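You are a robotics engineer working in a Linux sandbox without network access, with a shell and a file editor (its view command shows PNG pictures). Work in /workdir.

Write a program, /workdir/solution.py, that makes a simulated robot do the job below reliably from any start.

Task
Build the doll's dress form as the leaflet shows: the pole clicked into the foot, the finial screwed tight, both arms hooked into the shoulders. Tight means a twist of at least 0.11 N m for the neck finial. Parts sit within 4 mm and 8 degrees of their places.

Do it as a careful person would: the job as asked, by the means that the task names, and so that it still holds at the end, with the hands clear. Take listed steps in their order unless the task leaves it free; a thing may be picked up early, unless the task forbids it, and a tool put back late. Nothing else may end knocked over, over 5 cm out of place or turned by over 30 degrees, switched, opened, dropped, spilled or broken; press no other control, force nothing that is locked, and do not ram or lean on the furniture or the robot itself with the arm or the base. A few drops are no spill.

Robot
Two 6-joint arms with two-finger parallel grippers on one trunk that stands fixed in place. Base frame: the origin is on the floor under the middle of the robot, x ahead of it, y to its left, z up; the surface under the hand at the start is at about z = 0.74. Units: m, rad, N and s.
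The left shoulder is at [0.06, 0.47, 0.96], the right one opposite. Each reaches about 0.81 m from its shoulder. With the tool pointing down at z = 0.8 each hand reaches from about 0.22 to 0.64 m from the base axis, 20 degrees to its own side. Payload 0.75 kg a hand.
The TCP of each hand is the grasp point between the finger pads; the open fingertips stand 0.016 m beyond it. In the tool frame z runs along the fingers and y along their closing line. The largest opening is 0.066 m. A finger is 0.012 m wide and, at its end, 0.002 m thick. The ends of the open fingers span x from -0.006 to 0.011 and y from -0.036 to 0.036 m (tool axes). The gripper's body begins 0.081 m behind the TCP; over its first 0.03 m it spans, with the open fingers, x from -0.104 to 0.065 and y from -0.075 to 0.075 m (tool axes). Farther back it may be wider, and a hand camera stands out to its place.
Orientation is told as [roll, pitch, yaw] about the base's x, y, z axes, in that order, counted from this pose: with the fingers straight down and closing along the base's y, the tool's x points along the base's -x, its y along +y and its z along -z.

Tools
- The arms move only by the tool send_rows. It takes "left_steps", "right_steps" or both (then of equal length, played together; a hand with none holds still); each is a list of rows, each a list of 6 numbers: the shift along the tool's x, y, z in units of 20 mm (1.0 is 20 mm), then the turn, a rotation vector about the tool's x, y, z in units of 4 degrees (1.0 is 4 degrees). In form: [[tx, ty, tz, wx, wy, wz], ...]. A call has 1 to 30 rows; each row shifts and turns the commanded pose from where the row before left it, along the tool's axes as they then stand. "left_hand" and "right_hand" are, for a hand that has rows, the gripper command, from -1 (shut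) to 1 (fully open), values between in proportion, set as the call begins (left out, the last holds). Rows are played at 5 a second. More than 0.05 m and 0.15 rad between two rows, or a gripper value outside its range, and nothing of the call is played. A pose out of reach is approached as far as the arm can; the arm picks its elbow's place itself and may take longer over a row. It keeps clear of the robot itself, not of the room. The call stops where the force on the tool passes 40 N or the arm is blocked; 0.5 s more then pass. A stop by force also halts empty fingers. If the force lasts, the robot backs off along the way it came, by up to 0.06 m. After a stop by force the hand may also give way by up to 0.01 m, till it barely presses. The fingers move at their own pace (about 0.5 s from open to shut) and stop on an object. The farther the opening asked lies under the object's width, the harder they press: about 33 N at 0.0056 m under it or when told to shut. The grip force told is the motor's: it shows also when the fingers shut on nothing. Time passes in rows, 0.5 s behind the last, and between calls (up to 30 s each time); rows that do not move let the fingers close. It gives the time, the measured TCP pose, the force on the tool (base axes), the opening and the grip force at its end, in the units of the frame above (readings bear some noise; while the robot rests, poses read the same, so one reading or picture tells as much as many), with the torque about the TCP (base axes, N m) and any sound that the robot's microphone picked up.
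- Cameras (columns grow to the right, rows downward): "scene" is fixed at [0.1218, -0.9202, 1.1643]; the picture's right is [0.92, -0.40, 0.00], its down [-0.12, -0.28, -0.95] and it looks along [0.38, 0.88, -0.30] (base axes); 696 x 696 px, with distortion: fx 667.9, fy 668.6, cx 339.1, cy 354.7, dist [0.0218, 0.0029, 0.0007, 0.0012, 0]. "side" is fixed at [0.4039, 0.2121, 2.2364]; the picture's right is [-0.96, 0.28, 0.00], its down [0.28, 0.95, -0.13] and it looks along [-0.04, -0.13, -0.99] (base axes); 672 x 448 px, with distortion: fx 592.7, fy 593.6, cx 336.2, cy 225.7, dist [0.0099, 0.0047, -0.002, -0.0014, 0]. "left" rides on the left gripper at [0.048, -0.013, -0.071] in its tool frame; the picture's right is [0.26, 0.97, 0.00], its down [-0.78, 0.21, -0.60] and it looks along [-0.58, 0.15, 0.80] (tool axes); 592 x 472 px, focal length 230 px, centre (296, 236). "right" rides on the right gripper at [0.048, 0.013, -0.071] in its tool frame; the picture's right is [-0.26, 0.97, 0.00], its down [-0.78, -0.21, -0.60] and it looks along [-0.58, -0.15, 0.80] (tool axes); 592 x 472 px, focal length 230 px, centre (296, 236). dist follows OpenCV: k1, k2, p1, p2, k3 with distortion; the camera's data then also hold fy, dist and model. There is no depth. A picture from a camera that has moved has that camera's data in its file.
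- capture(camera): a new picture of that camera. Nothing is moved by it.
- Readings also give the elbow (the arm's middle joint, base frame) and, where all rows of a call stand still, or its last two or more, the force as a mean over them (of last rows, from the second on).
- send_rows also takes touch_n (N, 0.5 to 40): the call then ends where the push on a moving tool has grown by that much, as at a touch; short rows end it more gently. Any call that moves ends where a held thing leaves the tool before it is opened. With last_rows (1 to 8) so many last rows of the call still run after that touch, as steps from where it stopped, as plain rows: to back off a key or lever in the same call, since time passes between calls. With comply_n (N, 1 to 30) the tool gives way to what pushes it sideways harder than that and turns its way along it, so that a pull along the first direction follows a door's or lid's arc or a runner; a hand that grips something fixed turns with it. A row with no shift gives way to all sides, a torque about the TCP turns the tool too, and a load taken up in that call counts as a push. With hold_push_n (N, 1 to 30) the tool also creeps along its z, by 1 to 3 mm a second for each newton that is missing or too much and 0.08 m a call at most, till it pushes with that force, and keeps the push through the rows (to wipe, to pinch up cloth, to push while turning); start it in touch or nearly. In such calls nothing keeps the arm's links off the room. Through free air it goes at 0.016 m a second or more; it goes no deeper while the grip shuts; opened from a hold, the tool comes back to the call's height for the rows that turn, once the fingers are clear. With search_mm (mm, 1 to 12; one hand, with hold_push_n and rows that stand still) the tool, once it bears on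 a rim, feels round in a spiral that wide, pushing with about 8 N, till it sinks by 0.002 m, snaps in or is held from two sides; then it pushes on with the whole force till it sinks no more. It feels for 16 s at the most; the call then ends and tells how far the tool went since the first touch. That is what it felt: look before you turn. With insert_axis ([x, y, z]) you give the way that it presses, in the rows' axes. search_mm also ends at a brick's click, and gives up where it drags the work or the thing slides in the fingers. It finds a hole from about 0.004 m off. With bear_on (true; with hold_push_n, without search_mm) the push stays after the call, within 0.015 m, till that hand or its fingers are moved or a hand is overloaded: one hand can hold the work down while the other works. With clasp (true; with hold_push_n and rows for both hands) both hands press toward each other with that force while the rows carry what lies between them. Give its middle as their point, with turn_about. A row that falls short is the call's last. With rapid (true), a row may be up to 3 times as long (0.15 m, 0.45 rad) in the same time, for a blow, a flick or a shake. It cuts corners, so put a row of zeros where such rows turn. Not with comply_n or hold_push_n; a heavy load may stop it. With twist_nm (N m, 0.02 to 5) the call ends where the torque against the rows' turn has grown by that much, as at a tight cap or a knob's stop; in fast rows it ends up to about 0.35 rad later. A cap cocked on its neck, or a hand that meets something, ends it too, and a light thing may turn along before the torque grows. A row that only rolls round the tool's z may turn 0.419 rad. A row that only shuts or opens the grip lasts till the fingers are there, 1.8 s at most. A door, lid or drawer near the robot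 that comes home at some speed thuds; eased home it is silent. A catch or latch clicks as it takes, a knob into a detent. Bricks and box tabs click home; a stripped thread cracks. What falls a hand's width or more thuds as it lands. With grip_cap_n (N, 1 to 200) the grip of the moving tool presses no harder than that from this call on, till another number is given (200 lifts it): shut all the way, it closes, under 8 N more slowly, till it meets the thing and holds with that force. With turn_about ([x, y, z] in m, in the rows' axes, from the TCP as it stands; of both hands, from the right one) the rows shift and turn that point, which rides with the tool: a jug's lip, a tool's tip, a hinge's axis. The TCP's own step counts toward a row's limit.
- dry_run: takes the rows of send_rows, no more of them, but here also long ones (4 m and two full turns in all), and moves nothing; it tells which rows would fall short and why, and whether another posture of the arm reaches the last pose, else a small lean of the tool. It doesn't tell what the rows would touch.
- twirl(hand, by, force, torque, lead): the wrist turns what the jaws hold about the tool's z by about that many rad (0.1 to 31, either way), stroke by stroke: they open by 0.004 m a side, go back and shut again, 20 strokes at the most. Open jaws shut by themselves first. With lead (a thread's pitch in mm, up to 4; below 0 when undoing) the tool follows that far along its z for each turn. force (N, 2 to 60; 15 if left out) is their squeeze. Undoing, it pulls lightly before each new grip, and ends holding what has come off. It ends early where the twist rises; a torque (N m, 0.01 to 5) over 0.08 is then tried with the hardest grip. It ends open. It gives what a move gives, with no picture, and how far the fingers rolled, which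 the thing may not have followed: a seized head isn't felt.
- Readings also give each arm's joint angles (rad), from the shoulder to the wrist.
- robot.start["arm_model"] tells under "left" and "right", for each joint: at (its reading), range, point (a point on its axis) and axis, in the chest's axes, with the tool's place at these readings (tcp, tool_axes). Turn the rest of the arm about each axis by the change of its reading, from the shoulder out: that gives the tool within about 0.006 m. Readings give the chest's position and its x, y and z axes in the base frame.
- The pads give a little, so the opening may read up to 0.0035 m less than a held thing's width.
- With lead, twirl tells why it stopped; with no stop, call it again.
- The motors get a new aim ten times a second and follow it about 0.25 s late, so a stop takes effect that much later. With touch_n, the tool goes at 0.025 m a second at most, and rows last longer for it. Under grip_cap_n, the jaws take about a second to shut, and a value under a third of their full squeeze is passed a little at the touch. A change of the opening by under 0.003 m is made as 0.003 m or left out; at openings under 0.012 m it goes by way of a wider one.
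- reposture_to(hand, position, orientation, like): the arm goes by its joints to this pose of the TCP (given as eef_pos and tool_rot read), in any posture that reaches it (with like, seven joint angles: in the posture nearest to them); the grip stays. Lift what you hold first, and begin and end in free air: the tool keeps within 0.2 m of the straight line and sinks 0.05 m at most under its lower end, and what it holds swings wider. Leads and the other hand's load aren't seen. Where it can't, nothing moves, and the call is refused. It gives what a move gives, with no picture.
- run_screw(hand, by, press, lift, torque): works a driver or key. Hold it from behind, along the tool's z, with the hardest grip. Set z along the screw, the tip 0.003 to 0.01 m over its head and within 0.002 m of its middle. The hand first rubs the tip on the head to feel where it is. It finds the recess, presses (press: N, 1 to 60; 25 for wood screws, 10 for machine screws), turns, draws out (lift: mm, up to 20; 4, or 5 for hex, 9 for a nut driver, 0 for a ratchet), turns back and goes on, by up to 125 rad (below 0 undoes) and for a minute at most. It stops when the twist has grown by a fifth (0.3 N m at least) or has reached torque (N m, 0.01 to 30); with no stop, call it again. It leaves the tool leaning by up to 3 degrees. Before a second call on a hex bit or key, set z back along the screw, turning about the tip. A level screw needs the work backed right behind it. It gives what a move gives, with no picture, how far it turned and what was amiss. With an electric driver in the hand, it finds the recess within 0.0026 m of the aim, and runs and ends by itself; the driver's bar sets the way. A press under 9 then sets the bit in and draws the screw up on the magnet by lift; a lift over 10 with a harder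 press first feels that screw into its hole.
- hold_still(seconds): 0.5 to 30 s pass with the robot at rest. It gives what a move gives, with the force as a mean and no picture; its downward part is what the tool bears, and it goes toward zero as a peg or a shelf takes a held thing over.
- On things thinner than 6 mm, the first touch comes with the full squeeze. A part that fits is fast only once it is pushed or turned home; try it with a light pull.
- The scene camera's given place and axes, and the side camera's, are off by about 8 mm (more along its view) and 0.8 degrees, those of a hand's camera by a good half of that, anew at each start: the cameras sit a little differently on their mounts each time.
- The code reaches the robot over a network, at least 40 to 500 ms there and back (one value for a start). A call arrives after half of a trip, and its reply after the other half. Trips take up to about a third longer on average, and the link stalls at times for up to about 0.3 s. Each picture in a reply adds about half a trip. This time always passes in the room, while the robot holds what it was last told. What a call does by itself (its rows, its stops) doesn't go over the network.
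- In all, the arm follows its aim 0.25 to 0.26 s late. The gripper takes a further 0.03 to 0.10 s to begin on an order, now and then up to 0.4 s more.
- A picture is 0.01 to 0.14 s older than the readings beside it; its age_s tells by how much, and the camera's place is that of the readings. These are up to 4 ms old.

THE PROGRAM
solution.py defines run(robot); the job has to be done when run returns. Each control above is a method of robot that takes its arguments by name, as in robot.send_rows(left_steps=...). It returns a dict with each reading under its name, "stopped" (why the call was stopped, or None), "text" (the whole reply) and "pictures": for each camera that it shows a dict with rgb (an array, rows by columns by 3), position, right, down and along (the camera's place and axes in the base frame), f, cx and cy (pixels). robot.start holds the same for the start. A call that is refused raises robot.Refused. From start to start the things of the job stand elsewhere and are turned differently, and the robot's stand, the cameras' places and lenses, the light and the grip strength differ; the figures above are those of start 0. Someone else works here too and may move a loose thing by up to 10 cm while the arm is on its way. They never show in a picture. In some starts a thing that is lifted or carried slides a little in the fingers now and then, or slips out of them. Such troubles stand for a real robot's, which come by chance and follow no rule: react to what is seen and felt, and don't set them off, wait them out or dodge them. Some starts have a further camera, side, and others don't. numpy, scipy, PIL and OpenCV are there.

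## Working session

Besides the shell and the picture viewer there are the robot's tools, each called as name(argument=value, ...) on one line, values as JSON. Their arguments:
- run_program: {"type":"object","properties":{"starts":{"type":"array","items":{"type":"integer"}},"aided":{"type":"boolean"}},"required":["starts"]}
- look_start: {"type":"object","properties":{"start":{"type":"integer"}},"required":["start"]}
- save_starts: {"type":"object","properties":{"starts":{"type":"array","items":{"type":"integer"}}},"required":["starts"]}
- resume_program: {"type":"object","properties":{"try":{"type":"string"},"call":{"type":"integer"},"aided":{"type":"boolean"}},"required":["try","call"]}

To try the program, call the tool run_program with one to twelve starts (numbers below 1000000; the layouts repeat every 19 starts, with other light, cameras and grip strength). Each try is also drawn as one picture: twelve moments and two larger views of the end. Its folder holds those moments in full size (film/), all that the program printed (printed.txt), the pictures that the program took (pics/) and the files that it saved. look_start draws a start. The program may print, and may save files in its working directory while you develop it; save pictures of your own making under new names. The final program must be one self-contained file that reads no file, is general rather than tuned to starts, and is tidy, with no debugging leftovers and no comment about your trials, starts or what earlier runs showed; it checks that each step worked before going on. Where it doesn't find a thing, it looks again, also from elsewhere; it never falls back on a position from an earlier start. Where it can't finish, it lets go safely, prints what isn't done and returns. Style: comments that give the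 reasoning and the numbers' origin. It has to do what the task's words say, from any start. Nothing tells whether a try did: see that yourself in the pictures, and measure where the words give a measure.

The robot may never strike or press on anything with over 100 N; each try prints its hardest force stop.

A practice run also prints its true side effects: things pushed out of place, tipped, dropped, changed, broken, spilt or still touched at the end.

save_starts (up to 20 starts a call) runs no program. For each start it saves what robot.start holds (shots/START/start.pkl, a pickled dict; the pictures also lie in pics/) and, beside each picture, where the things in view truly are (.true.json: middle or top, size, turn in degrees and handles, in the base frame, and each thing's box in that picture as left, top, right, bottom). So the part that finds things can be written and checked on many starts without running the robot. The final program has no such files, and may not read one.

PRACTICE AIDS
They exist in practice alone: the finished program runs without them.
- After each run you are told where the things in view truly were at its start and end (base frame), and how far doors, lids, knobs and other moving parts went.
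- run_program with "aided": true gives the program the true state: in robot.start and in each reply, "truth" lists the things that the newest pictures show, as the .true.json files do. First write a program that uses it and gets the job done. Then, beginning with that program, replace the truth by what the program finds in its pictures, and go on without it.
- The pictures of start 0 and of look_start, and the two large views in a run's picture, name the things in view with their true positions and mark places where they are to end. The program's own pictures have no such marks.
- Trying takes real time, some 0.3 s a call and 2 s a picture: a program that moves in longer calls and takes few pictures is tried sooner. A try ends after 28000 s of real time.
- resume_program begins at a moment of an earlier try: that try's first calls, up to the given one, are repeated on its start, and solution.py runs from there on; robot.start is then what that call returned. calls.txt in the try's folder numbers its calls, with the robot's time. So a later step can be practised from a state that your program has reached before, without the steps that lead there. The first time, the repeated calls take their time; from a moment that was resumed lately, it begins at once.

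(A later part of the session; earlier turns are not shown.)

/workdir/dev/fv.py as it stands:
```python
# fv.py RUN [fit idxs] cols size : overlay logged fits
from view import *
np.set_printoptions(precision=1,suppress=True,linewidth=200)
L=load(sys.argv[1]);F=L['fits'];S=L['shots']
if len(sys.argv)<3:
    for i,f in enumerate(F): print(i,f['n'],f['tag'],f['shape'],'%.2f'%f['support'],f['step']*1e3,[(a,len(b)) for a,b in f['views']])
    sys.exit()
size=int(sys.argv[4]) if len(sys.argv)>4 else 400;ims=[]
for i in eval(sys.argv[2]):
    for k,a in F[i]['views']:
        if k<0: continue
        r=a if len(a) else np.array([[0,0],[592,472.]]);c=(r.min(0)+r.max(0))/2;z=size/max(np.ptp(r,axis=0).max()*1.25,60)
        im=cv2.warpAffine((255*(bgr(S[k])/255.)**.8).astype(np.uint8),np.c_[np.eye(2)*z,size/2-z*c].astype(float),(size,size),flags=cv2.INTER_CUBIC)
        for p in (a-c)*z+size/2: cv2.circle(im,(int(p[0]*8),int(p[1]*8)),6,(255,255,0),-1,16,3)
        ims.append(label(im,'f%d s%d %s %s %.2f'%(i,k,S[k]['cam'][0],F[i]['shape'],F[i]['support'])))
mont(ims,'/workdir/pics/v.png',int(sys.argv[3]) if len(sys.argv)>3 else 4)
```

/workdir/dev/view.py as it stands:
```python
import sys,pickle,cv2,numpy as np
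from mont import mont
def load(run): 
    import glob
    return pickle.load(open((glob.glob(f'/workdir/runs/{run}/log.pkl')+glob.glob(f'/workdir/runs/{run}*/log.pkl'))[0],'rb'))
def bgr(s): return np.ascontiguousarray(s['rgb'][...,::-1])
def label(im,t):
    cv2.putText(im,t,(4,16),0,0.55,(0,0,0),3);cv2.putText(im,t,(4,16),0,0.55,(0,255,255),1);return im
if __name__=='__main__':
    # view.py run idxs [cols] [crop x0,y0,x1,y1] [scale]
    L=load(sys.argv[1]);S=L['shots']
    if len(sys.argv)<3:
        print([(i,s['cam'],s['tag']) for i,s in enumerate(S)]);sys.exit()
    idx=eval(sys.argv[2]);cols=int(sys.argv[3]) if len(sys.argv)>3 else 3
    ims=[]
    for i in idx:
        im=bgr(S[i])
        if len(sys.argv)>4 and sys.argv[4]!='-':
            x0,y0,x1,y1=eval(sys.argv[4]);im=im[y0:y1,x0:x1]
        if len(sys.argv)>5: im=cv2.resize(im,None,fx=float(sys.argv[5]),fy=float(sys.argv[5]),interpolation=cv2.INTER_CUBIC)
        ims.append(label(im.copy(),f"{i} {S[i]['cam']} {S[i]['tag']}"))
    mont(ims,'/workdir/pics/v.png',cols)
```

```bash
cd /workdir/runs; for r in 019 020 021 022 023 024; do echo == $r; ls ${r}_start0 | tr '\n' ' '; echo; cut -c1-170 ${r}_start0/printed.txt | tail -32; done | head -230
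```

```text
== 019
calls.txt ck_tight.pkl film film.png log.pkl pics printed.txt solution.py 
0 2.70 -2.70 0.02 [ 0.3 -0.5 -0.4] [0.22, 0.13, 0.08] 8.2 [0.352, 0.054, 1.015] y-37 t0 [0.351, 0.054, 0.754] y-89 t0
1 2.69 -2.71 0.0197 [-0.4  0.1 -0. ] [0.18, 0.21, 0.03] 8.3 [0.351, 0.054, 1.014] y14 t0 [0.351, 0.054, 0.754] y-89 t0
2 2.68 -2.71 0.02 [-0.2 -0.3  0.2] [0.31, 0.28, 0.0] 9.9 [0.352, 0.054, 1.013] y67 t0 [0.351, 0.054, 0.754] y-89 t0
3 2.69 -2.71 0.02 [0.3 0.1 0.3] [0.31, 0.16, 0.02] 7.7 [0.351, 0.054, 1.012] y118 t0 [0.351, 0.054, 0.754] y-89 t0
4 2.69 -2.70 0.02 [-0.5 -0.1  1.6] [-0.18, -0.3, 0.08] 8.1 [0.352, 0.054, 1.011] y168 t0 [0.351, 0.054, 0.754] y-89 t0
5 2.70 -2.69 0.0197 [-1.   0.7  1.7] [0.26, 0.15, 0.05] 9.5 [0.351, 0.054, 1.01] y-137 t0 [0.351, 0.054, 0.754] y-89 t0
6 2.71 -2.68 0.0197 [-0.9  0.4  1.1] [-0.05, -0.01, 0.13] 8.2 [0.351, 0.054, 1.01] y-71 t0 [0.351, 0.053, 0.754] y-90 t0
CHECKPOINT tight call 348 t=762
== 020
calls.txt film film.png log.pkl pics printed.txt solution.py 
free [0.3, 0.11, 0.04] -0.015188065069990486
6 0.05 lag -18.2 0.05 3.7 -71 t0 y-90 t0 y-92 t0
6 0.1 lag -18.2 0.05 4.4 -71 t0 y-90 t0 y-92 t0
6 0.15 lag -13.2 0.07 5.0 -71 t0 y-90 t0 y-92 t0
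6 0.3 lag -16.2 0.08 4.3 -71 t0 y-90 t0 y-92 t0
10 0.05 lag -19.2 0.13 9.1 -72 t0 y-90 t0 y-92 t0
10 0.1 lag -18.2 0.04 9.9 -73 t0 y-90 t0 y-92 t0
10 0.15 lag -18.2 0.07 8.8 -73 t0 y-90 t0 y-92 t0
10 0.3 lag -19.2 0.14 8.3 -77 t0 y-92 t0 y-95 t0
20 0.05 lag -22.2 0.12 18.6 -80 t0 y-92 t0 y-95 t0
20 0.1 lag -19.2 0.15 18.7 -86 t0 y-93 t0 y-96 t0
20 0.15 lag -23.2 0.09 18.9 -94 t1 y-94 t1 y-98 t1
20 0.3 lag -22.2 0.11 18.6 -111 t1 y-94 t1 y-98 t1
200 0.05 lag -22.2 0.13 33.6 -114 t1 y-95 t1 y-98 t1
200 0.1 lag -24.2 0.11 32.7 -120 t1 y-95 t1 y-99 t1
200 0.15 lag -24.2 0.12 32.9 -128 t1 y-95 t1 y-99 t1
200 0.3 lag -24.2 0.14 33.3 -146 t1 y-101 t1 y-105 t1
== 021
calls.txt ck_held.pkl film film.png log.pkl pics printed.txt solution.py 
0.3298080766697371 0.012149445507676854
0.044
free 0.03333333333333333 -0.015188065069990486
CHECKPOINT held call 359 t=790
0 lag -22.2 tw 0.093 1.01] y-88 t0 y-90 t0 y-92 t0
1 lag -21.2 tw 0.110 1.009] y-105 t0 y-90 t0 y-92 t0
2 lag -23.2 tw 0.107 1.009] y-122 t0 y-90 t0 y-92 t0
3 lag -23.2 tw 0.120 1.009] y-139 t0 y-90 t0 y-92 t0
4 lag -26.2 tw 0.097 1.009] y-156 t0 y-90 t0 y-92 t0
5 lag -24.2 tw 0.113 1.009] y-174 t0 y-90 t0 y-92 t0
6 lag -26.2 tw 0.120 1.009] y169 t0 y-90 t0 y-92 t0
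7 lag -24.2 tw 0.103 1.009] y152 t0 y-90 t0 y-92 t0
8 lag -37.2 tw 0.303 1.009] y136 t0 y-90 t0 y-92 t0
9 lag -34.2 tw 0.180 1.009] y136 t0 y-90 t0 y-92 t0
10 lag -37.2 tw 0.333 1.009] y136 t0 y-90 t0 y-92 t0
11 lag -23.2 tw 0.127 1.009] y136 t0 y-90 t0 y-92 t0
12 lag -31.2 tw 0.263 1.009] y136 t0 y-91 t0 y-92 t0
13 lag -26.2 tw 0.197 1.009] y136 t0 y-91 t0 y-92 t0
14 lag -29.2 tw 0.107 .009] y136 t0 y-91 t0 y-92 t0
15 lag -38.2 tw 0.273 1.009] y135 t0 -91 t0 -92 t0
16 lag -43.2 tw 0.053 1.01] y135 t1 -91 t1 y-92 t1
== 022
calls.txt film film.png log.pkl pics printed.txt solution.py 
Traceback (most recent call last):
  File "solution.py", line 1051, in run
    arm,grasp,way=b.plan(da,ways);seat=inv(foot.pose)@way[-1]
    ^^^^^^^^^^^^^
TypeError: cannot unpack non-iterable NoneType object
== 023
calls.txt ck_hook.pkl film film.png log.pkl pics printed.txt solution.py 
right tilt 90 az 2
gap 0.0186
[0.355, 0.007, 0.942] y-97 t0 [0.365, -0.258, 0.753] y-90 t88
CHECKPOINT hook call 303 t=614
== 024
calls.txt ck_hook.pkl film film.png log.pkl pics printed.txt solution.py 
gap 0.057 [ 1.   0.6  1.1  0.   1.5 -0.5]
[1.  0.6 1.1 0.  1.5 1. ] [0.12, -0.34, -0.3]
form [  1.8   0.8   0.2  -0.    0.  -76.6] 0.5 [354.   56.6 740.1] r[-0.   0.  -2.2] [0.353, 0.054, 0.754] y-20 t0 [0.353, 0.054, 0.96] y-20 t0
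right tilt 90 az 88
gap 0.0192
0.5018587360594795
[0.404, 0.058, 0.934] y-9 t1 [0.365, -0.258, 0.753] y-90 t88
CHECKPOINT hook call 313 t=639
```

```bash
cd /workdir/runs; cut -c1-200 028_start2/dbg.txt | grep -v -e CK  | sed -n '1,125p'
```

```text
[28 50] survey missing [] 28
[28 50] == stand_pole pole
[28 50] plan right w 0.22 tilt 75 az 176 -1 drop 0
[39 82] picked gap 9.2 from 30
[44 94] compare [-1.5  1.8 27.4] r[-0. -0. -0.] sup [88. 88. 84. 89. 83. 78.] F [ 3.9  9.9 -1.4]
[49 103] trim True [ 0.4 -0.7 23.5] r[-0.2 -0.1  0.1]
[53 109] done [0.48, 0.01, 0.879] y-91 t0 | foot [0.48, 0.01, 0.754] y-90 t0 [474.1   8.5 738.4] r[ 0.4  0.3 88.9]
[53 109] == click_pole pole
[59 119] press -6.0 [8.8 0.  3.6] 
[60 120] press -10.0 [ 0.5 -5.4  4.7] 
[61 122] press -14.0 [-0.2  1.8 11.8] 
[62 123] press -18.0 [-6.7  2.7 16.1] 
[63 124] heard: snap
[63 124] press -21.0 [ 9.8 -5.7 16.7] snap
[71 142] done [0.348, 0.053, 0.878] y-89 t0 | foot [0.348, 0.053, 0.754] y-89 t0 [344.6  52.1 739. ] r[ 0.4  0.3 88.9]
[71 142] == thread sleeve
[71 142] plan right w 0.27 tilt 60 az -48 29 drop 0
[78 157] picked gap 27.6 from 48
[84 175] compare [  0.7  -3.2 243.6] r[-0.1 -0.2 -0.1] sup [88. 90. 88. 95. 90. 67.] F [-0.8 -4.2 -1.7]
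[88 182] trim True [  0.2   2.2 237.5] r[ 0.   0.3 -0.4]
[94 190] compare [ -0.7   2.2 246.3] r[ 0.4 -0.3 -0.3] sup [89. 87. 89. 98. 91. 75.] F [-0.5 -7.6 -6.4]
[96 194] trim True [  0.5   1.9 237.8] r[ 0.1  0.1 -0.1]
[102 202] compare [  0.6   3.1 244.1] r[-0.1 -0.3 -0.1] sup [90. 89. 89. 98. 90. 76.] F [ 1.2  4.9 -1. ]
[104 206] trim True [ -0.3   4.  237.8] r[ 0.3 -0.  -0.2]
[110 213] compare [  1.1   0.7 245.3] r[-0.2 -0.4 -1.7] sup [86. 87. 89. 98. 91. 74.] F [-1.5 -7.5 -6.3]
[113 219] trim True [ -0.2  -0.2 237.9] r[-0.1  0.2 -0.2]
[119 227] compare [ -0.2   2.7 243.3] r[ 0.3 -0.3 -0.3] sup [90. 90. 89. 95. 91. 72.] F [-0.2 -2.9 -4.3]
[120 229] trim True [  2.1   1.4 237.2] r[-0.2  0.2 -0. ]
[126 237] compare [  1.8   2.  241.8] r[ 0.1 -0.1 -0.5] sup [87. 88. 87. 98. 90. 71.] F [ 0.6 -0.5 -4. ]
[128 241] trim True [ -1.6   1.6 238.4] r[-0.1  0.1  0. ]
[131 250] leave [-2.  -1.5  0.2] r[-0.1  0.1 -0.2] F [ 1.  -2.2 -0.1]
[135 254] seated sleeve True 0.88 [ 2.1 -2.6 -0.3 -7.5 -6.4  2.5]
[135 254] done [0.348, 0.053, 0.797] y91 t0 | foot [0.348, 0.053, 0.754] y-89 t0 [340.8  52.  737.8] r[ 0.4  0.3 88.9]
[135 254] == thread hip
[135 254] plan left w 0.27 tilt 55 az -91 -91 drop 0
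[138 264] free_hands ('the hip has moved', 'build:1617 thread:1449 fetch:1346 pick:1262 refit:1141')
[147 289] seated sleeve True 0.61 [ 0.9  1.5 -1.3 -2.8 -7.5  1.4]
[147 289] seated hip False 0.14 [ -0.    0.3  -0.7 -18.9   4.5  -3.7]
[154 303] search hip [345.6 218.5 744.5] r[-0.   0.1 81.8] [0.348, 0.219, 0.768] y-98 t0
[154 303] == thread hip
[154 303] plan left w 0.16 tilt 55 az -98 -102 drop 0
[165 327] picked gap 56.6 from 66
[170 337] compare [ -3.1  -0.  192.5] r[-0.1  0.  -0.3] sup [95. 96. 96. 91. 93. 40.] F [ 4.6 -2.   1.2]
[173 343] trim True [  0.1   0.9 189.4] r[-0.2  0.2 -0.1]
[179 351] compare [  0.3   3.1 191.7] r[-0.  -3.7  0.1] sup [96. 96. 96. 92. 94. 40.] F [ 0.6 -0.6 -4.2]
[180 353] trim True [ -0.1   1.  189. ] r[-0.1 -0.2  0.4]
[186 361] compare [  2.9   3.5 193.4] r[-0.4 -0.   0. ] sup [96. 96. 96. 87. 93. 64.] F [-4.   3.  -5.1]
[189 366] trim True [ -0.1   3.2 188.6] r[-0.  -0.1 -0. ]
[194 372] compare [  1.8   1.7 189.7] r[-0.  -2.8 -0.3] sup [96. 96. 96. 92. 94. 61.] F [-5.4  1.6 -3. ]
[195 374] trim True [  0.    0.1 189.6] r[-0.3  0.   0.5]
[201 382] compare [  0.8   3.  190.5] r[-0.2 -2.5 -0. ] sup [95. 96. 96. 94. 94. 57.] F [ 2.  -1.2 -5.3]
[202 384] trim True [  1.7   1.6 189.1] r[-0.3 -0.3  0.7]
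[208 392] compare [ -0.8   0.8 193. ] r[-0.3  0.2 -0. ] sup [91. 91. 92. 90. 92. 59.] F [ 5.2 -2.5 -2.5]
[212 400] trim True [ -0.8   1.5 187.4] r[ 0.3 -0.1 -0.2]
[218 407] compare [  1.    3.6 192.1] r[-0.1 -1.4 -0.4] sup [93. 93. 93. 91. 93. 57.] F [-3.7  0.7 -5.1]
[219 410] trim True [  0.8   1.3 188.4] r[-0.3 -0.2  0.1]
[222 416] free_hands ('the hip does not go in', 'build:1617 thread:1452 enter:1371')
[223 417] put hip [346.1 219.5 744.2] r[-0.   0.2 81.6]
[236 449] seated sleeve True 0.63 [ 0.  -0.7 -0.6 -5.5 -6.6 -0.7]
[236 449] seated hip False 0.15 [ -0.4   0.9   0.4 -12.6   1.8  -1.5]
[243 464] search hip [346.6 218.  744. ] r[-0.   0.1 82.6] [0.349, 0.218, 0.768] y-97 t0
[243 464] == thread hip
[243 464] plan left w 0.14 tilt 55 az -97 -89 drop 0
[255 488] picked gap 56.6 from 66
[260 499] compare [ -0.8   1.7 192.1] r[0.5 0.1 0.3] sup [95. 95. 95. 93. 95. 81.] F [ 7.1 -5.   2.1]
[261 502] trim True [ -0.3   1.9 189.2] r[ 0.  -0.2  0.1]
[264 511] leave [ 0.3 -0.1  0.9] r[-0.3  0.3  0.2] F [-1.8 -0.9 -0.6]
[268 514] seated hip True 0.94 [ 0.8 -0.  -0.5 -3.6 -4.5  0.7]
[268 514] done [0.348, 0.053, 0.845] y-89 t0 | foot [0.348, 0.053, 0.754] y-89 t0 [343.7  53.9 740. ] r[ 0.4  0.3 90.9]
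[268 514] == thread lower disc
[276 532] picked gap 44.6 from 66
[276 532] put lower disc [384. 472. 740.] r[   0.     0.  -113.3]
[282 545] plan left w 0.16 tilt 35 az -113 -90 drop 36
[294 571] picked gap 44.4 from 66
[298 579] compare [ -0.8  -2.6 149.2] r[ 0.1  0.4 -0.8] sup [91. 91. 92. 79. 89. 79.] F [ 4.6 -5.2  4.5]
[301 585] trim True [  0.4  -1.4 142.7] r[ 0.2 -0.3  0.1]
[304 591] leave [-0.2 -0.7 37.4] r[ 0.3 -0.2  0. ] F [0.3 0.9 0.8]
[308 595] seated lower disc True 0.84 [0.3 0.9 0.5 1.7 8.1 5.9]
[308 595] done [0.349, 0.053, 0.872] y-89 t0 [0.461, 0.327, 0.749] y59 t0 | foot [0.348, 0.053, 0.754] y-89 t0 [344.3  53.2 739.5] r[ 0.4  0.3 90.9]
[308 595] == thread waist
[308 595] plan left w 0.31 tilt 50 az -90 -89 drop 0
[315 608] picked gap 43.9 from 65
[319 615] compare [  0.6   2.1 139.1] r[-0.5  0.3 -0.1] sup [81. 81. 82. 83. 84. 88.] F [-2.3  2.1 -0.5]
[320 617] trim True [ -0.4   0.6 133.4] r[0.  0.1 0.1]
[323 625] leave [0.  0.1 2. ] r[0.  0.2 0.1] F [ 0.  -2.6 -0.4]
[327 628] seated waist True 0.91 [ 0.4 -1.1  0.3 -5.  -3.1  8.7]
[327 628] done [0.348, 0.053, 0.891] y-89 t0 | foot [0.348, 0.053, 0.754] y-89 t0 [343.7  54.  739.4] r[ 0.4  0.3 90.9]
[327 628] == thread upper disc
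[327 628] plan left w 0.38 tilt 35 az -121 -90 drop 0
[338 649] picked gap 44.6 from 66
[342 655] compare [ -1.4   2.4 109.4] r[-0.   0.2  1.1] sup [91. 90. 93. 78. 89. 91.] F [ 5.2 -4.5  3. ]
[345 661] trim True [ -0.1   1.4 106.1] r[-0.2  0.2 -0.1]
[348 668] leave [ 0. -0.  2.] r[-0.3  0.3  0.2] F [-1.4  1.8 -1.5]
[352 672] seated upper disc True 0.95 [ 0.6  0.1 -0.5 17.8  1.1 -4.1]
[352 672] done [0.349, 0.053, 0.872] y-89 t0 [0.348, 0.053, 0.909] y91 t0 | foot [0.348, 0.053, 0.754] y-89 t0 [343.7  52.9 739.7] r[ 0.4  0.3 90.9]
[352 672] == thread chest
[352 672] plan left w 0.36 tilt 25 az -90 -90 drop 0
[360 687] picked gap 56.4 from 66
[366 702] compare [ -1.1   4.7 101.3] r[0.7 0.1 0.1] sup [90. 90. 91. 87. 90. 82.] F [ 2.8 -2.2 -0.8]
[369 707] trim True [-0.1  1.3 96. ] r[-0.1 -0.   0.1]
[372 714] leave [0.2 0.7 0.8] r[-0.2 -0.   0.2] F [2.6 0.7 0.5]
[376 718] seated chest True 0.68 [ 0.1 -0.3  0.  -7.4 -5.8 -0.3]
[376 718] done [0.348, 0.053, 0.932] y-89 t0 | foot [0.348, 0.053, 0.754] y-89 t0 [344.2  53.7 739.6] r[ 0.4  0.3 90.9]
[376 718] == thread shoulder
[376 718] plan left w 0.42 tilt 10 az -90 -92 drop 0
[384 734] picked gap 57.0 from 66
[389 745] compare [-0.5 -0.1 67.7] r[-0.2  0.4 -0.1] sup [93. 94. 93. 93. 94. 85.] F [  9.3 -12.4   5.2]
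[393 752] trim True [ 0.4  0.5 61.3] r[-0.1  0.   0.1]
[396 759] leave [0.1 0.4 1.2] r[-0.2  0.3  0.2] F [-7.2 11.4 -6.1]
[400 762] seated shoulder True 0.60 [ 0.2 -0.3  0.2 -2.8 -3.6  4.5]
[400 762] done [0.348, 0.053, 0.96] y-89 t0 | foot [0.348, 0.053, 0.754] y-89 t0 [343.7  54.  739.1] r[ 0.4  0.3 90.9]
[400 762] == thread neck
[400 762] plan right w 0.31 tilt 25 az 27 47 drop 0
[408 781] picked gap 35.0 from 42
[414 796] compare [ 1.7  2.1 41.5] r[-0.2 -0.5  0.1] sup [92. 90. 90. 98. 93. 66.] F [0.9 2.7 0.5]
[415 799] trim True [-0.4  0.7 40.4] r[-0.5  0.3 -0.1]
[421 807] compare [-0.7 -0.4 47.8] r[ 0.1 -0.1  0.4] sup [89. 88. 90. 93. 91. 67.] F [-2.4 -5.2 -0.4]
[423 811] trim True [ 0.1 -0.2 42.2] r[ 0.  -0.1  0.2]
[429 819] compare [-1.8 -1.9 42.1] r[-0.3  0.1 -0.4] sup [85. 85. 85. 93. 88. 67.] F [ -6.5 -15.3  -8.2]
[433 826] trim True [-0.8  2.  40.8] r[ 0.7 -0.4  0. ]
[436 832] leave [1.8 0.1 6.6] r[ 0.9 -0.1 -0.6] F [ 5.9  9.9 10.2]
[440 836] seated neck True 0.80 [ 0.6 -0.1  1.8  2.5 -4.7  9.4]
[440 836] done [0.348, 0.053, 0.982] y3 t0 | foot [0.348, 0.053, 0.754] y-89 t0 [342.3  52.8 738.2] r[ 0.4  0.3 90.9]
[440 836] == cap finial
[440 836] plan right w 0.41 tilt 35 az 75 107 drop 0
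```

```bash
cd /workdir/runs; cut -c1-200 028_start13/dbg.txt | grep -v -e CK  | grep -v '^ ' | sed -n '1,135p'
```

```text
[28 47] survey missing ['pole'] 28
[54 106] survey missing [] 52
[54 106] search pole [372.1 -90.3 761.9] r[127.3   0.4 127.1] [0.502, -0.09, 0.762] y-90 t90
[54 106] == stand_pole pole
[63 133] picked gap 9.2 from 30
[63 133] put pole [ 361.9 -471.2  751.8] r[-114.4  -23.7 -114.4]
[69 145] plan right w 0.12 tilt 65 az -157 90 drop 0
[77 158] picked gap 9.2 from 30
[82 171] compare [-0.1  0.3 25.3] r[ 0.3 -1.3 -1.4] sup [87. 92. 96. 83. 86. 77.] F [-2.1 -1.8 -0.8]
[89 182] trim True [-0.4  0.2 25. ] r[ 0.1  0.1 -0.1]
[93 188] done [0.53, 0.06, 0.879] y1 t0 | foot [0.53, 0.06, 0.754] y-90 t0 [529.7  60.3 740.4] r[ 0.8  0.1 89.8]
[93 188] == click_pole pole
[96 194] press -6.0 [-0.6  2.3  3.5] 
[97 195] press -10.0 [ 2.1 -1.   6.7] 
[98 196] press -14.0 [ 7.1 -2.7  9.2] 
[99 197] press -18.0 [-6.9  0.6 17.1] 
[100 198] heard: snap
[100 198] press -21.0 [ 6.8 -1.6 18.7] snap
[108 218] done [0.355, 0.071, 0.878] y1 t0 | foot [0.355, 0.071, 0.754] y-88 t0 [355.2  70.4 739.8] r[ 0.8  0.1 89.8]
[108 218] == thread sleeve
[108 218] plan right w 0.34 tilt 60 az 44 90 drop 0
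[116 234] picked gap 27.7 from 48
[122 250] compare [  0.8  -2.9 241.8] r[-0.  -0.4  5. ] sup [92. 92. 96. 94. 94. 63.] F [8.6 6.8 3.8]
[124 254] trim True [  1.8   1.9 238.5] r[-0.1  0.2  0.1]
[130 261] compare [  0.9   2.3 243.9] r[0.3 3.5 0.1] sup [97. 97. 97. 97. 96. 64.] F [6.  6.2 0.1]
[132 265] trim True [  1.6   2.1 240.1] r[-0.3 -0.1 -0.1]
[138 273] compare [  2.    2.7 240.6] r[-0.3  0.3 -4.1] sup [96. 96. 96. 95. 96. 69.] F [ 4.8  5.3 -1.3]
[141 278] trim True [  1.9   3.3 239.3] r[ 0.1 -0.4  0.1]
[146 283] compare [  1.5   3.  242.6] r[-0.5  1.  -0.1] sup [97. 97. 97. 96. 96. 62.] F [-5.8 -4.8 -2.1]
[149 288] trim True [  1.9   0.9 237.5] r[0.2 0.  0. ]
[155 295] compare [ -0.    2.4 242.9] r[ 0.   2.7 -0.7] sup [96. 97. 98. 94. 96. 70.] F [-4.6 -5.8 -6.1]
[157 298] trim True [  3.9   2.8 239.3] r[-0.2 -0.   0.3]
[162 304] compare [  1.7   3.3 240.7] r[-0.   1.5 -0.4] sup [92. 96. 96. 91. 93. 67.] F [-5.9 -5.6 -3. ]
[164 307] trim True [  0.9   1.9 238.8] r[ 0.  -0.3  0.2]
[167 317] leave [-2.4 -2.1  0.5] r[-0.   0.1 -0.4] F [-4.3 -7.5  3.3]
[171 320] seated sleeve True 0.96 [ 1.8 -2.   0.1 -7.2 -4.5 -3.8]
[171 320] done [0.354, 0.071, 0.797] y179 t0 | foot [0.355, 0.071, 0.754] y-89 t0 [351.5  71.4 738.7] r[ 0.8  0.1 89.8]
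[171 320] == thread hip
[171 320] plan left w 0.31 tilt 55 az -90 -91 drop 0
[180 339] picked gap 56.8 from 66
[181 342] STOPPED stopped in row 6 (left hand): the held thing left the tool; the commanded pose is now the measured one
[182 342] free_hands ('the hip slipped out of the fingers', 'build:1617 thread:1449 fetch:1347 travel:1053 follow:1660 follow:914 send:887')
[191 366] seated sleeve True 0.72 [-0.9  0.7  0.2 -7.8 -3.6  0.5]
[191 366] seated hip False 0.08 [-0.3  0.7 -0.8 -9.6 -1.1  9.4]
[198 379] search hip [388.1 219.8 746.8] r[  0.1   0.1 111.6] [0.39, 0.219, 0.768] y-69 t0
[198 379] == thread hip
[198 379] plan left w 0.11 tilt 55 az -69 -90 drop 0
[206 398] picked gap 56.8 from 66
[211 408] compare [ -0.4  -0.4 191.3] r[-0.6  0.3 -0.2] sup [94. 94. 94. 90. 92. 49.] F [-1.4  0.7 -1.6]
[213 411] trim True [  2.2   1.4 188. ] r[ 0.1 -0.3  0.1]
[216 420] leave [ 0.2 -1.9  3. ] r[-0.5  0.1  0.3] F [ 0.8 -1.6  2.9]
[220 424] seated hip True 0.84 [  1.9   0.    2.7  -8.8 -10.4  -1.4]
[220 424] done [0.354, 0.071, 0.845] y-90 t0 | foot [0.355, 0.071, 0.754] y-89 t0 [352.2  72.5 737.5] r[ 0.8  0.1 90.2]
[220 424] == thread lower disc
[220 424] plan left w 0.18 tilt 50 az -91 -90 drop 12
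[231 443] picked gap 44.6 from 66
[236 451] compare [  3.7  -0.5 147.3] r[-0.1 -0.3  0.5] sup [97. 96. 97. 83. 91. 65.] F [ 0.2 -0.1 -0.9]
[238 454] trim True [  1.1   1.2 141.6] r[-0.1 -0.1  0.5]
[241 462] leave [ 0.  -1.4 14.6] r[-0.4  0.4  0.3] F [ 4.1 -1.8  1.9]
[245 466] seated lower disc True 0.78 [  0.7   0.4   1.1 -12.4  -8.2   7.2]
[245 466] done [0.443, 0.385, 0.749] y-97 t0 [0.355, 0.071, 0.872] y90 t0 | foot [0.355, 0.071, 0.754] y-89 t0 [352.4  70.6 738.6] r[ 0.8  0.1 90.2]
[245 466] == thread waist
[245 466] plan left w 0.39 tilt 50 az -90 -90 drop 0
[252 478] picked gap 43.9 from 65
[258 492] compare [ -0.8  -2.  137. ] r[-1.   0.5 -0.7] sup [79. 81. 81. 89. 85. 69.] F [-3.7  4.5 -1.7]
[260 495] trim True [  0.6   1.  133.8] r[ 0.   0.1 -0.3]
[263 503] leave [ 0.8 -2.1  1.9] r[-0.3  0.1  0.6] F [-5.7  5.  -0.5]
[267 507] seated waist True 0.70 [  1.9   1.    1.  -10.5  -5.2  19.8]
[267 507] done [0.354, 0.071, 0.891] y-89 t0 | foot [0.355, 0.071, 0.754] y-89 t0 [351.2  71.  739.5] r[ 0.8  0.1 90.2]
[267 507] == thread upper disc
[267 507] plan left w 0.43 tilt 45 az -98 -90 drop 0
[278 526] picked gap 44.6 from 66
[284 540] compare [  1.7  -0.4 111.8] r[ 0.2 -0.2 -0.4] sup [93. 93. 54. 76. 89. 58.] F [ 3.3 -1.3  1.2]
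[285 542] trim True [  0.3   1.3 107.3] r[-0.   0.2 -0.1]
[288 549] leave [-0.2 -1.4  2.2] r[-0.2  0.2  0.2] F [0.6 2.3 1.8]
[292 553] seated upper disc True 0.68 [  1.   -0.5   0.2 -15.1 -14.1  19. ]
[292 553] done [0.355, 0.07, 0.909] y-89 t0 [0.355, 0.071, 0.872] y90 t0 | foot [0.355, 0.071, 0.754] y-89 t0 [352.3  70.8 738.8] r[ 0.8  0.1 90.2]
[292 553] == thread chest
[292 553] plan left w 0.24 tilt 25 az -90 -91 drop 0
[302 571] picked gap 56.1 from 66
[306 577] compare [  0.9   0.7 101.9] r[0.2 0.3 0.2] sup [89. 89. 89. 97. 91. 77.] F [ 2.  -2.5 -2.2]
[308 581] trim True [ 1.3  1.  96.9] r[-0.1 -0.1 -0. ]
[311 588] leave [-0.2 -0.7  1.7] r[-0.   0.1 -0. ] F [ 4.  -1.2  3.6]
[315 591] seated chest True 0.73 [ -0.1  -0.8  -0.3  -9.6   1.7 -16.2]
[315 591] done [0.355, 0.071, 0.932] y-90 t0 | foot [0.355, 0.071, 0.754] y-89 t0 [351.8  71.5 738.8] r[ 0.8  0.1 90.2]
[315 591] == thread shoulder
[315 591] plan left w 0.28 tilt 0 az -67 141 drop 0
[325 612] picked gap 57.1 from 66
[330 621] compare [ 1.6  0.3 57.8] r[ 7.3  0.6 -2.9] sup [87. 89. 90. 84. 88. 55.] F [ 5.  -6.2 -0.7]
[337 632] trim False [ 1.6  0.7 63.4] r[-0.1  0.1  0.1]
[343 640] compare [-1.3  1.6 64.1] r[ 0.4 -0.9  0.1] sup [88. 87. 88. 86. 87. 56.] F [ 3.6 -2.5  0.7]
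[346 646] trim True [-0.1  0.2 62.3] r[-0.1  0.2  0. ]
[352 653] compare [ 0.7  2.  63.5] r[ 0.3 -0.9  0.1] sup [84. 84. 84. 87. 85. 59.] F [-8.2 14.9 -8.6]
[358 663] trim True [ 1.2  2.1 61.9] r[-0.1  0.1  0. ]
[364 670] compare [-0.5  2.4 64.2] r[ 0.1 -0.3 -0.1] sup [86. 86. 86. 88. 88. 60.] F [ 4.  -4.9  3.8]
[367 675] trim True [ 0.2 -0.3 61. ] r[ 0.2  0.2 -0.1]
[372 680] compare [ 1.2  2.3 64.7] r[ 0.1 -0.  -0.1] sup [88. 87. 88. 93. 89. 62.] F [-7.9 11.5 -8.2]
[375 685] trim True [ 2.3 -0.2 60.8] r[-0.1  0.1 -0. ]
[381 692] compare [ 0.3  1.8 65. ] r[-0.  -0.1 -0. ] sup [88. 88. 87. 93. 89. 62.] F [-9.7 14.7 -8.7]
[382 695] trim True [-0.6  0.7 61.6] r[-0.1  0.1 -0. ]
[388 702] compare [ 1.3  0.8 62.8] r[ 0.1 -0.4 -0.1] sup [87. 87. 87. 86. 90. 65.] F [-6.1 11.  -7.7]
[388 702] trim True [ 1.3  0.8 62.8] r[ 0.1 -0.4 -0.1]
[390 707] free_hands ('the shoulder does not go in', 'build:1617 thread:1452 enter:1371')
[391 708] put shoulder [597.  397.  745.7] r[-0.1  0.  87. ]
[394 721] heard: thud
[397 725] seated chest True 0.93 [ -1.1   0.4   1.   -9.8 -11.8  -5.8]
[397 725] seated shoulder True 0.40 [-0.4 -0.1  0.8 -7.8  4.1  7.3]
[397 725] == thread neck
[397 725] plan right w 0.32 tilt 30 az 43 49 drop 0
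[404 740] picked gap 35.6 from 55
[405 745] free_hands ('no free way for the left hand', 'build:1617 thread:1449 fetch:1348 watch:1076 travel:1052')
[405 745] put neck [ 617.8 -222.8  745.8] r[-0.  -0.  -2.2]
[412 760] put shoulder [597.  397.  745.7] r[-0.1  0.  87. ]
[425 791] seated shoulder False 0.38 [-0.5  0.   0.4 -8.1  3.7  9.8]
[425 791] seated neck False 0.09 [-0.2 -0.3 -0.   1.9 -1.5 -0.2]
[425 791] == thread shoulder
[425 791] plan left w 0.29 tilt 0 az -79 129 drop 0
[428 798] Traceback (most recent call last):
<run_path>.Lost: the shoulder has moved

During handling of the above exception, another exception occurred:

Traceback (most recent call last):
KeyError: 'enough'
```

```bash
cd /workdir/dev; python3 fv.py 028_start1 | head -30
```

```text
0 30 pole pole 0.90 [-0.1 -0.1 -0.1 -7.9 -2.5 -0.1] [(0, 83)]
1 39 pole pole 0.66 [ -0.7   0.3   2.    7.3 -16.    4. ] [(1, 34)]
2 39 pole pole 0.77 [-0.4  0.4  1.2 17.3 -9.3  9. ] [(1, 26)]
3 39 pole pole 0.96 [ -1.5  -0.    4.    9.8 -28.9   3.1] [(1, 35)]
4 39 pole pole 0.52 [-1.4  0.   0.   0.   0.   0. ] [(2, 71)]
5 39 pole pole 0.82 [ 0.3  0.2 -0.7 -2.9 23.7  3.8] [(1, 33), (2, 70)]
6 39 pole form 0.77 [ 1.5 -2.1 -1.3  0.   0.   0. ] [(1, 0), (2, 217)]
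7 46 pole pole 0.77 [ 1.4 -0.8 -4.  -2.2 30.2 -9.5] [(3, 31)]
8 46 pole pole 0.85 [ 2.3 -0.5 -6.6 -0.1 44.2 -7.1] [(3, 31)]
9 46 pole pole 0.78 [ 2.2 -0.6 -6.   7.1 24.9 -8.8] [(3, 33)]
10 46 pole pole 0.52 [ 2.3 -0.5  0.3  0.   0.   0. ] [(4, 69)]
11 46 pole pole 0.87 [ -0.3  -0.3   0.8   1.8 -23.3  -4.9] [(3, 31), (4, 68)]
12 46 pole form 0.74 [-3.4  0.3 -0.4  0.   0.   0. ] [(3, 0), (4, 207)]
13 52 pole pole 0.87 [ 0.4 -0.2 -1.2  0.4  9.4 -2.5] [(5, 30)]
14 52 pole pole 0.87 [ 0.5 -0.2 -1.5 -0.6 11.3 -2.5] [(5, 30)]
15 52 pole pole 0.87 [ 0.5 -0.2 -1.5 -0.5 11.  -2.6] [(5, 30)]
16 52 pole pole 0.55 [ 0.9 -0.2  0.   0.   0.   0. ] [(6, 71)]
17 52 pole pole 0.85 [ 0.2  0.2 -0.4 -2.2 18.9  3.8] [(5, 30), (6, 69)]
18 52 pole form 0.81 [ 1.  -0.4  0.   0.   0.   0. ] [(5, 0), (6, 204)]
19 60 pole pole 0.87 [ 0.8  0.1 -2.6 -2.2 19.3 -0.5] [(7, 31)]
20 60 pole pole 0.84 [ 0.9  0.1 -2.8 -3.1 18.2 -1.5] [(7, 32)]
21 60 pole pole 0.87 [ 0.9  0.1 -3.   1.4 14.  -1.1] [(7, 30)]
22 60 pole pole 0.81 [ 1.3 -0.3  0.2  0.   0.   0. ] [(8, 68)]
23 60 pole pole 0.82 [ 0.   0.  -0.1 -1.2  1.5 -0.3] [(7, 31), (8, 68)]
24 60 pole form 0.78 [ 0.2 -0.1 -0.2  0.   0.   0. ] [(7, 0), (8, 204)]
25 81 pole form 0.69 [ 0.7 -0.3  0.6  0.   0.   0. ] [(9, 174)]
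26 83 sleeve sleeve 0.96 [-1.6 -0.6 -1.4 -0.2  0.2 14.5] [(10, 101)]
27 83 sleeve sleeve 0.96 [ 0.   0.1 -0.1 -0.   0.   0.5] [(10, 101)]
28 94 sleeve sleeve 0.82 [ -0.7  -1.2   0.4   7.5 -10.4  -9.7] [(11, 99)]
29 94 sleeve sleeve 0.82 [ -0.7  -1.2   0.4   9.3 -12.   -8.8] [(11, 99)]Exception ignored on flushing sys.stdout:
BrokenPipeError: [Errno 32] Broken pipe
```

```bash
cd /workdir/dev; python3 fv.py 028_start13 2>/dev/null | awk '$2>=316' | cut -c1-130 | head -70; sed -n '386,428p' /workdir/runs/028_start13/calls.txt | tr '\n' ';'
```

```text
95 318 shoulder shoulder 0.81 [-2.5  0.6  0.6 -0.2  0.2 11.1] [(52, 238)]
96 330 shoulder shoulder 0.87 [  -2.     1.2    4.5 -119.5   10.    46.4] [(53, 290)]
97 330 shoulder shoulder 0.89 [  -2.     1.3    4.6 -132.1    9.3   50. ] [(53, 290)]
98 330 shoulder shoulder 0.90 [  -2.     1.3    4.6 -135.1    9.3   50.7] [(53, 290)]
99 330 shoulder shoulder 0.84 [ 0.7 -0.5 -0.5  0.   0.   0. ] [(54, 109)]
100 330 shoulder shoulder 0.88 [ 0.  -0.  -0.   2.7  2.8 -1. ] [(53, 288), (54, 110)]
101 330 shoulder form 0.55 [-0.5  0.7 -0.5  0.   0.   0. ] [(53, 40), (54, 33)]
102 343 shoulder shoulder 0.88 [ -0.2   0.   -0.1  -4.4 -18.6   1.7] [(55, 291)]
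103 343 shoulder shoulder 0.87 [ -0.2   0.   -0.1  -4.9 -18.5   1.5] [(55, 291)]
104 343 shoulder shoulder 0.88 [ -0.2   0.   -0.1  -5.3 -18.8   1.9] [(55, 291)]
105 343 shoulder shoulder 0.86 [ 0.8 -0.5 -0.2  0.   0.   0. ] [(56, 114)]
106 343 shoulder shoulder 0.87 [ 0.  -0.  -0.   2.4  2.5 -0.9] [(55, 291), (56, 113)]
107 343 shoulder form 0.56 [-0.5 -0.1 -0.3  0.   0.   0. ] [(55, 34), (56, 45)]
108 352 shoulder shoulder 0.84 [ -0.2   0.1  -0.   -4.2 -16.   -0.1] [(57, 290)]
109 352 shoulder shoulder 0.84 [ -0.2   0.1  -0.   -4.3 -16.5   0.1] [(57, 290)]
110 352 shoulder shoulder 0.84 [ -0.2   0.1  -0.   -4.7 -17.    0.1] [(57, 290)]
111 352 shoulder shoulder 0.87 [ 0.6 -0.5 -0.1  0.   0.   0. ] [(58, 112)]
112 352 shoulder shoulder 0.85 [ 0.  -0.  -0.   4.   3.4 -1. ] [(57, 291), (58, 113)]
113 352 shoulder form 0.59 [-0.3 -0.2  0.2  0.   0.   0. ] [(57, 32), (58, 46)]
114 364 shoulder shoulder 0.86 [-0.   0.   0.1 -4.1 -4.2  1.5] [(59, 290)]
115 364 shoulder shoulder 0.86 [-0.   0.   0.1 -4.7 -4.1  1.6] [(59, 290)]
116 364 shoulder shoulder 0.86 [-0.1  0.   0.1 -4.8 -4.5  1.7] [(59, 290)]
117 364 shoulder shoulder 0.88 [ 0.7 -0.7 -0.2  0.   0.   0. ] [(60, 115)]
118 364 shoulder shoulder 0.88 [ 0.  -0.  -0.   4.1  4.8 -1.1] [(59, 290), (60, 114)]
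119 364 shoulder form 0.60 [ 0.   0.4 -0.   0.   0.   0. ] [(59, 31), (60, 42)]
120 372 shoulder shoulder 0.88 [-0.1  0.1  0.1 -3.7 -4.8  1.9] [(61, 289)]
121 372 shoulder shoulder 0.87 [-0.1  0.1  0.1 -4.3 -4.8  1.9] [(61, 289)]
122 372 shoulder shoulder 0.88 [-0.   0.1  0.1 -4.1 -4.8  1.9] [(61, 289)]
123 372 shoulder shoulder 0.93 [ 0.8 -0.6 -0.2  0.   0.   0. ] [(62, 113)]
124 372 shoulder shoulder 0.89 [ 0.  -0.  -0.   3.   4.1 -1.3] [(61, 290), (62, 115)]
125 372 shoulder form 0.62 [-0.   0.5 -0.2  0.   0.   0. ] [(61, 28), (62, 46)]
126 381 shoulder shoulder 0.88 [-0.   0.  -0.  -3.  -2.3 -0.7] [(63, 290)]
127 381 shoulder shoulder 0.88 [-0.   0.  -0.  -3.4 -2.4 -0.5] [(63, 290)]
128 381 shoulder shoulder 0.87 [-0.   0.  -0.  -2.9 -2.4 -0.3] [(63, 290)]
129 381 shoulder shoulder 0.93 [ 1.  -0.2 -0.2  0.   0.   0. ] [(64, 112)]
130 381 shoulder shoulder 0.89 [ 0.  -0.  -0.   2.5  2.3 -0.5] [(63, 290), (64, 113)]
131 381 shoulder form 0.62 [ 0.4  0.  -0.1  0.   0.   0. ] [(63, 28), (64, 44)]
132 388 shoulder shoulder 0.87 [-0.   0.   0.1 -1.9 -2.8  1.9] [(65, 290)]
133 388 shoulder shoulder 0.87 [-0.   0.   0.1 -1.7 -2.7  1.6] [(65, 290)]
134 388 shoulder shoulder 0.87 [-0.   0.   0.1 -2.1 -2.9  1.7] [(65, 290)]
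135 388 shoulder shoulder 0.86 [ 0.8 -0.6 -0.2  0.   0.   0. ] [(66, 112)]
136 388 shoulder shoulder 0.90 [ 0.  -0.  -0.   3.1  3.7 -1.4] [(65, 290), (66, 111)]
137 388 shoulder form 0.65 [ 0.1 -0.  -0.1  0.   0.   0. ] [(65, 28), (66, 44)]
138 397 shoulder form 0.73 [ 2.6 -2.3 -0.8  0.4 -0.3 37.6] [(67, 79), (68, 174)]
139 397 shoulder form 0.62 [  3.4  -2.5  -0.9   1.1  -1.4 144.7] [(67, 79), (68, 177)]
140 397 shoulder form 0.70 [  3.4  -2.8  -1.3  -0.6   0.3 -50.9] [(67, 78), (68, 173)]
141 397 shoulder chest 0.93 [ -1.1   0.4   1.   -9.8 -11.8  -5.8] [(67, 0), (68, 87)]
142 397 shoulder shoulder 0.40 [-0.4 -0.1  0.8 -7.8  4.1  7.3] [(67, 65), (68, 77)]
143 399 neck neck 0.91 [ 0.3  0.4  0.3  0.  -0.1 -3. ] [(69, 114)]
144 399 neck neck 0.90 [-0.  -0.   0.   0.  -0.  -0.4] [(69, 114)]
145 407 neck neck 0.94 [-0.1 -0.4 -0.8  4.3 -1.3 -7. ] [(70, 132)]
146 414 neck shoulder 0.08 [ 0.2 -0.3 -0.2  3.5 16.8 -9.2] [(71, 295)]
147 425 neck form 0.65 [-0.5  0.8  0.7 -0.1  0.1 -8.7] [(72, 189), (73, 187)]
148 425 neck form 0.65 [ -1.    1.5   1.    1.2  -1.5 154.4] [(72, 187), (73, 192)]
149 425 neck form 0.63 [  -0.     0.2    0.3   -1.7    0.9 -158.4] [(72, 187), (73, 187)]
150 425 neck shoulder 0.38 [-0.5  0.   0.4 -8.1  3.7  9.8] [(72, 67), (73, 76)]
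151 425 neck neck 0.09 [-0.2 -0.3 -0.   1.9 -1.5 -0.2] [(72, 32), (73, 36)]
152 427 shoulder shoulder 0.04 [-0.   3.2  0.2  0.  -0.  -8.6] [(74, 238)]
386 702.1 s send_rows;387 702.2 s capture;388 702.5 s capture;389 704.9 s send_rows;390 706.6 s send_rows;391 707.6 s send_rows;392 714.5 s send_rows;393 718.4 s send_rows;394 721.3 s send_rows;395 721.4 s capture;396 725.0 s send_rows;397 725.2 s capture;398 730.3 s send_rows;399 730.5 s capture;400 732.3 s send_rows;401 734.1 s send_rows;402 735.6 s send_rows;403 737.4 s send_rows;404 739.6 s send_rows;405 745.3 s send_rows;406 751.4 s send_rows;407 751.6 s capture;408 753.9 s send_rows;409 755.6 s send_rows;410 756.9 s send_rows;411 759.1 s send_rows;412 760.4 s send_rows;413 766.9 s send_rows;414 767.1 s capture;415 769.6 s send_rows;416 771.1 s send_rows;417 772.1 s send_rows;418 774.4 s send_rows;419 775.4 s send_rows;420 780.8 s send_rows;421 784.3 s send_rows;422 787.4 s send_rows;423 787.5 s capture;424 791.2 s send_rows;425 791.3 s capture;426 798.0 s send_rows;427 798.2 s capture;428 798.5 s capture;
```

```bash
cd /workdir/dev; python3 fv.py 028_start13 "[100,101,136,137,142]" 4 400
```

```text
(no output)
```

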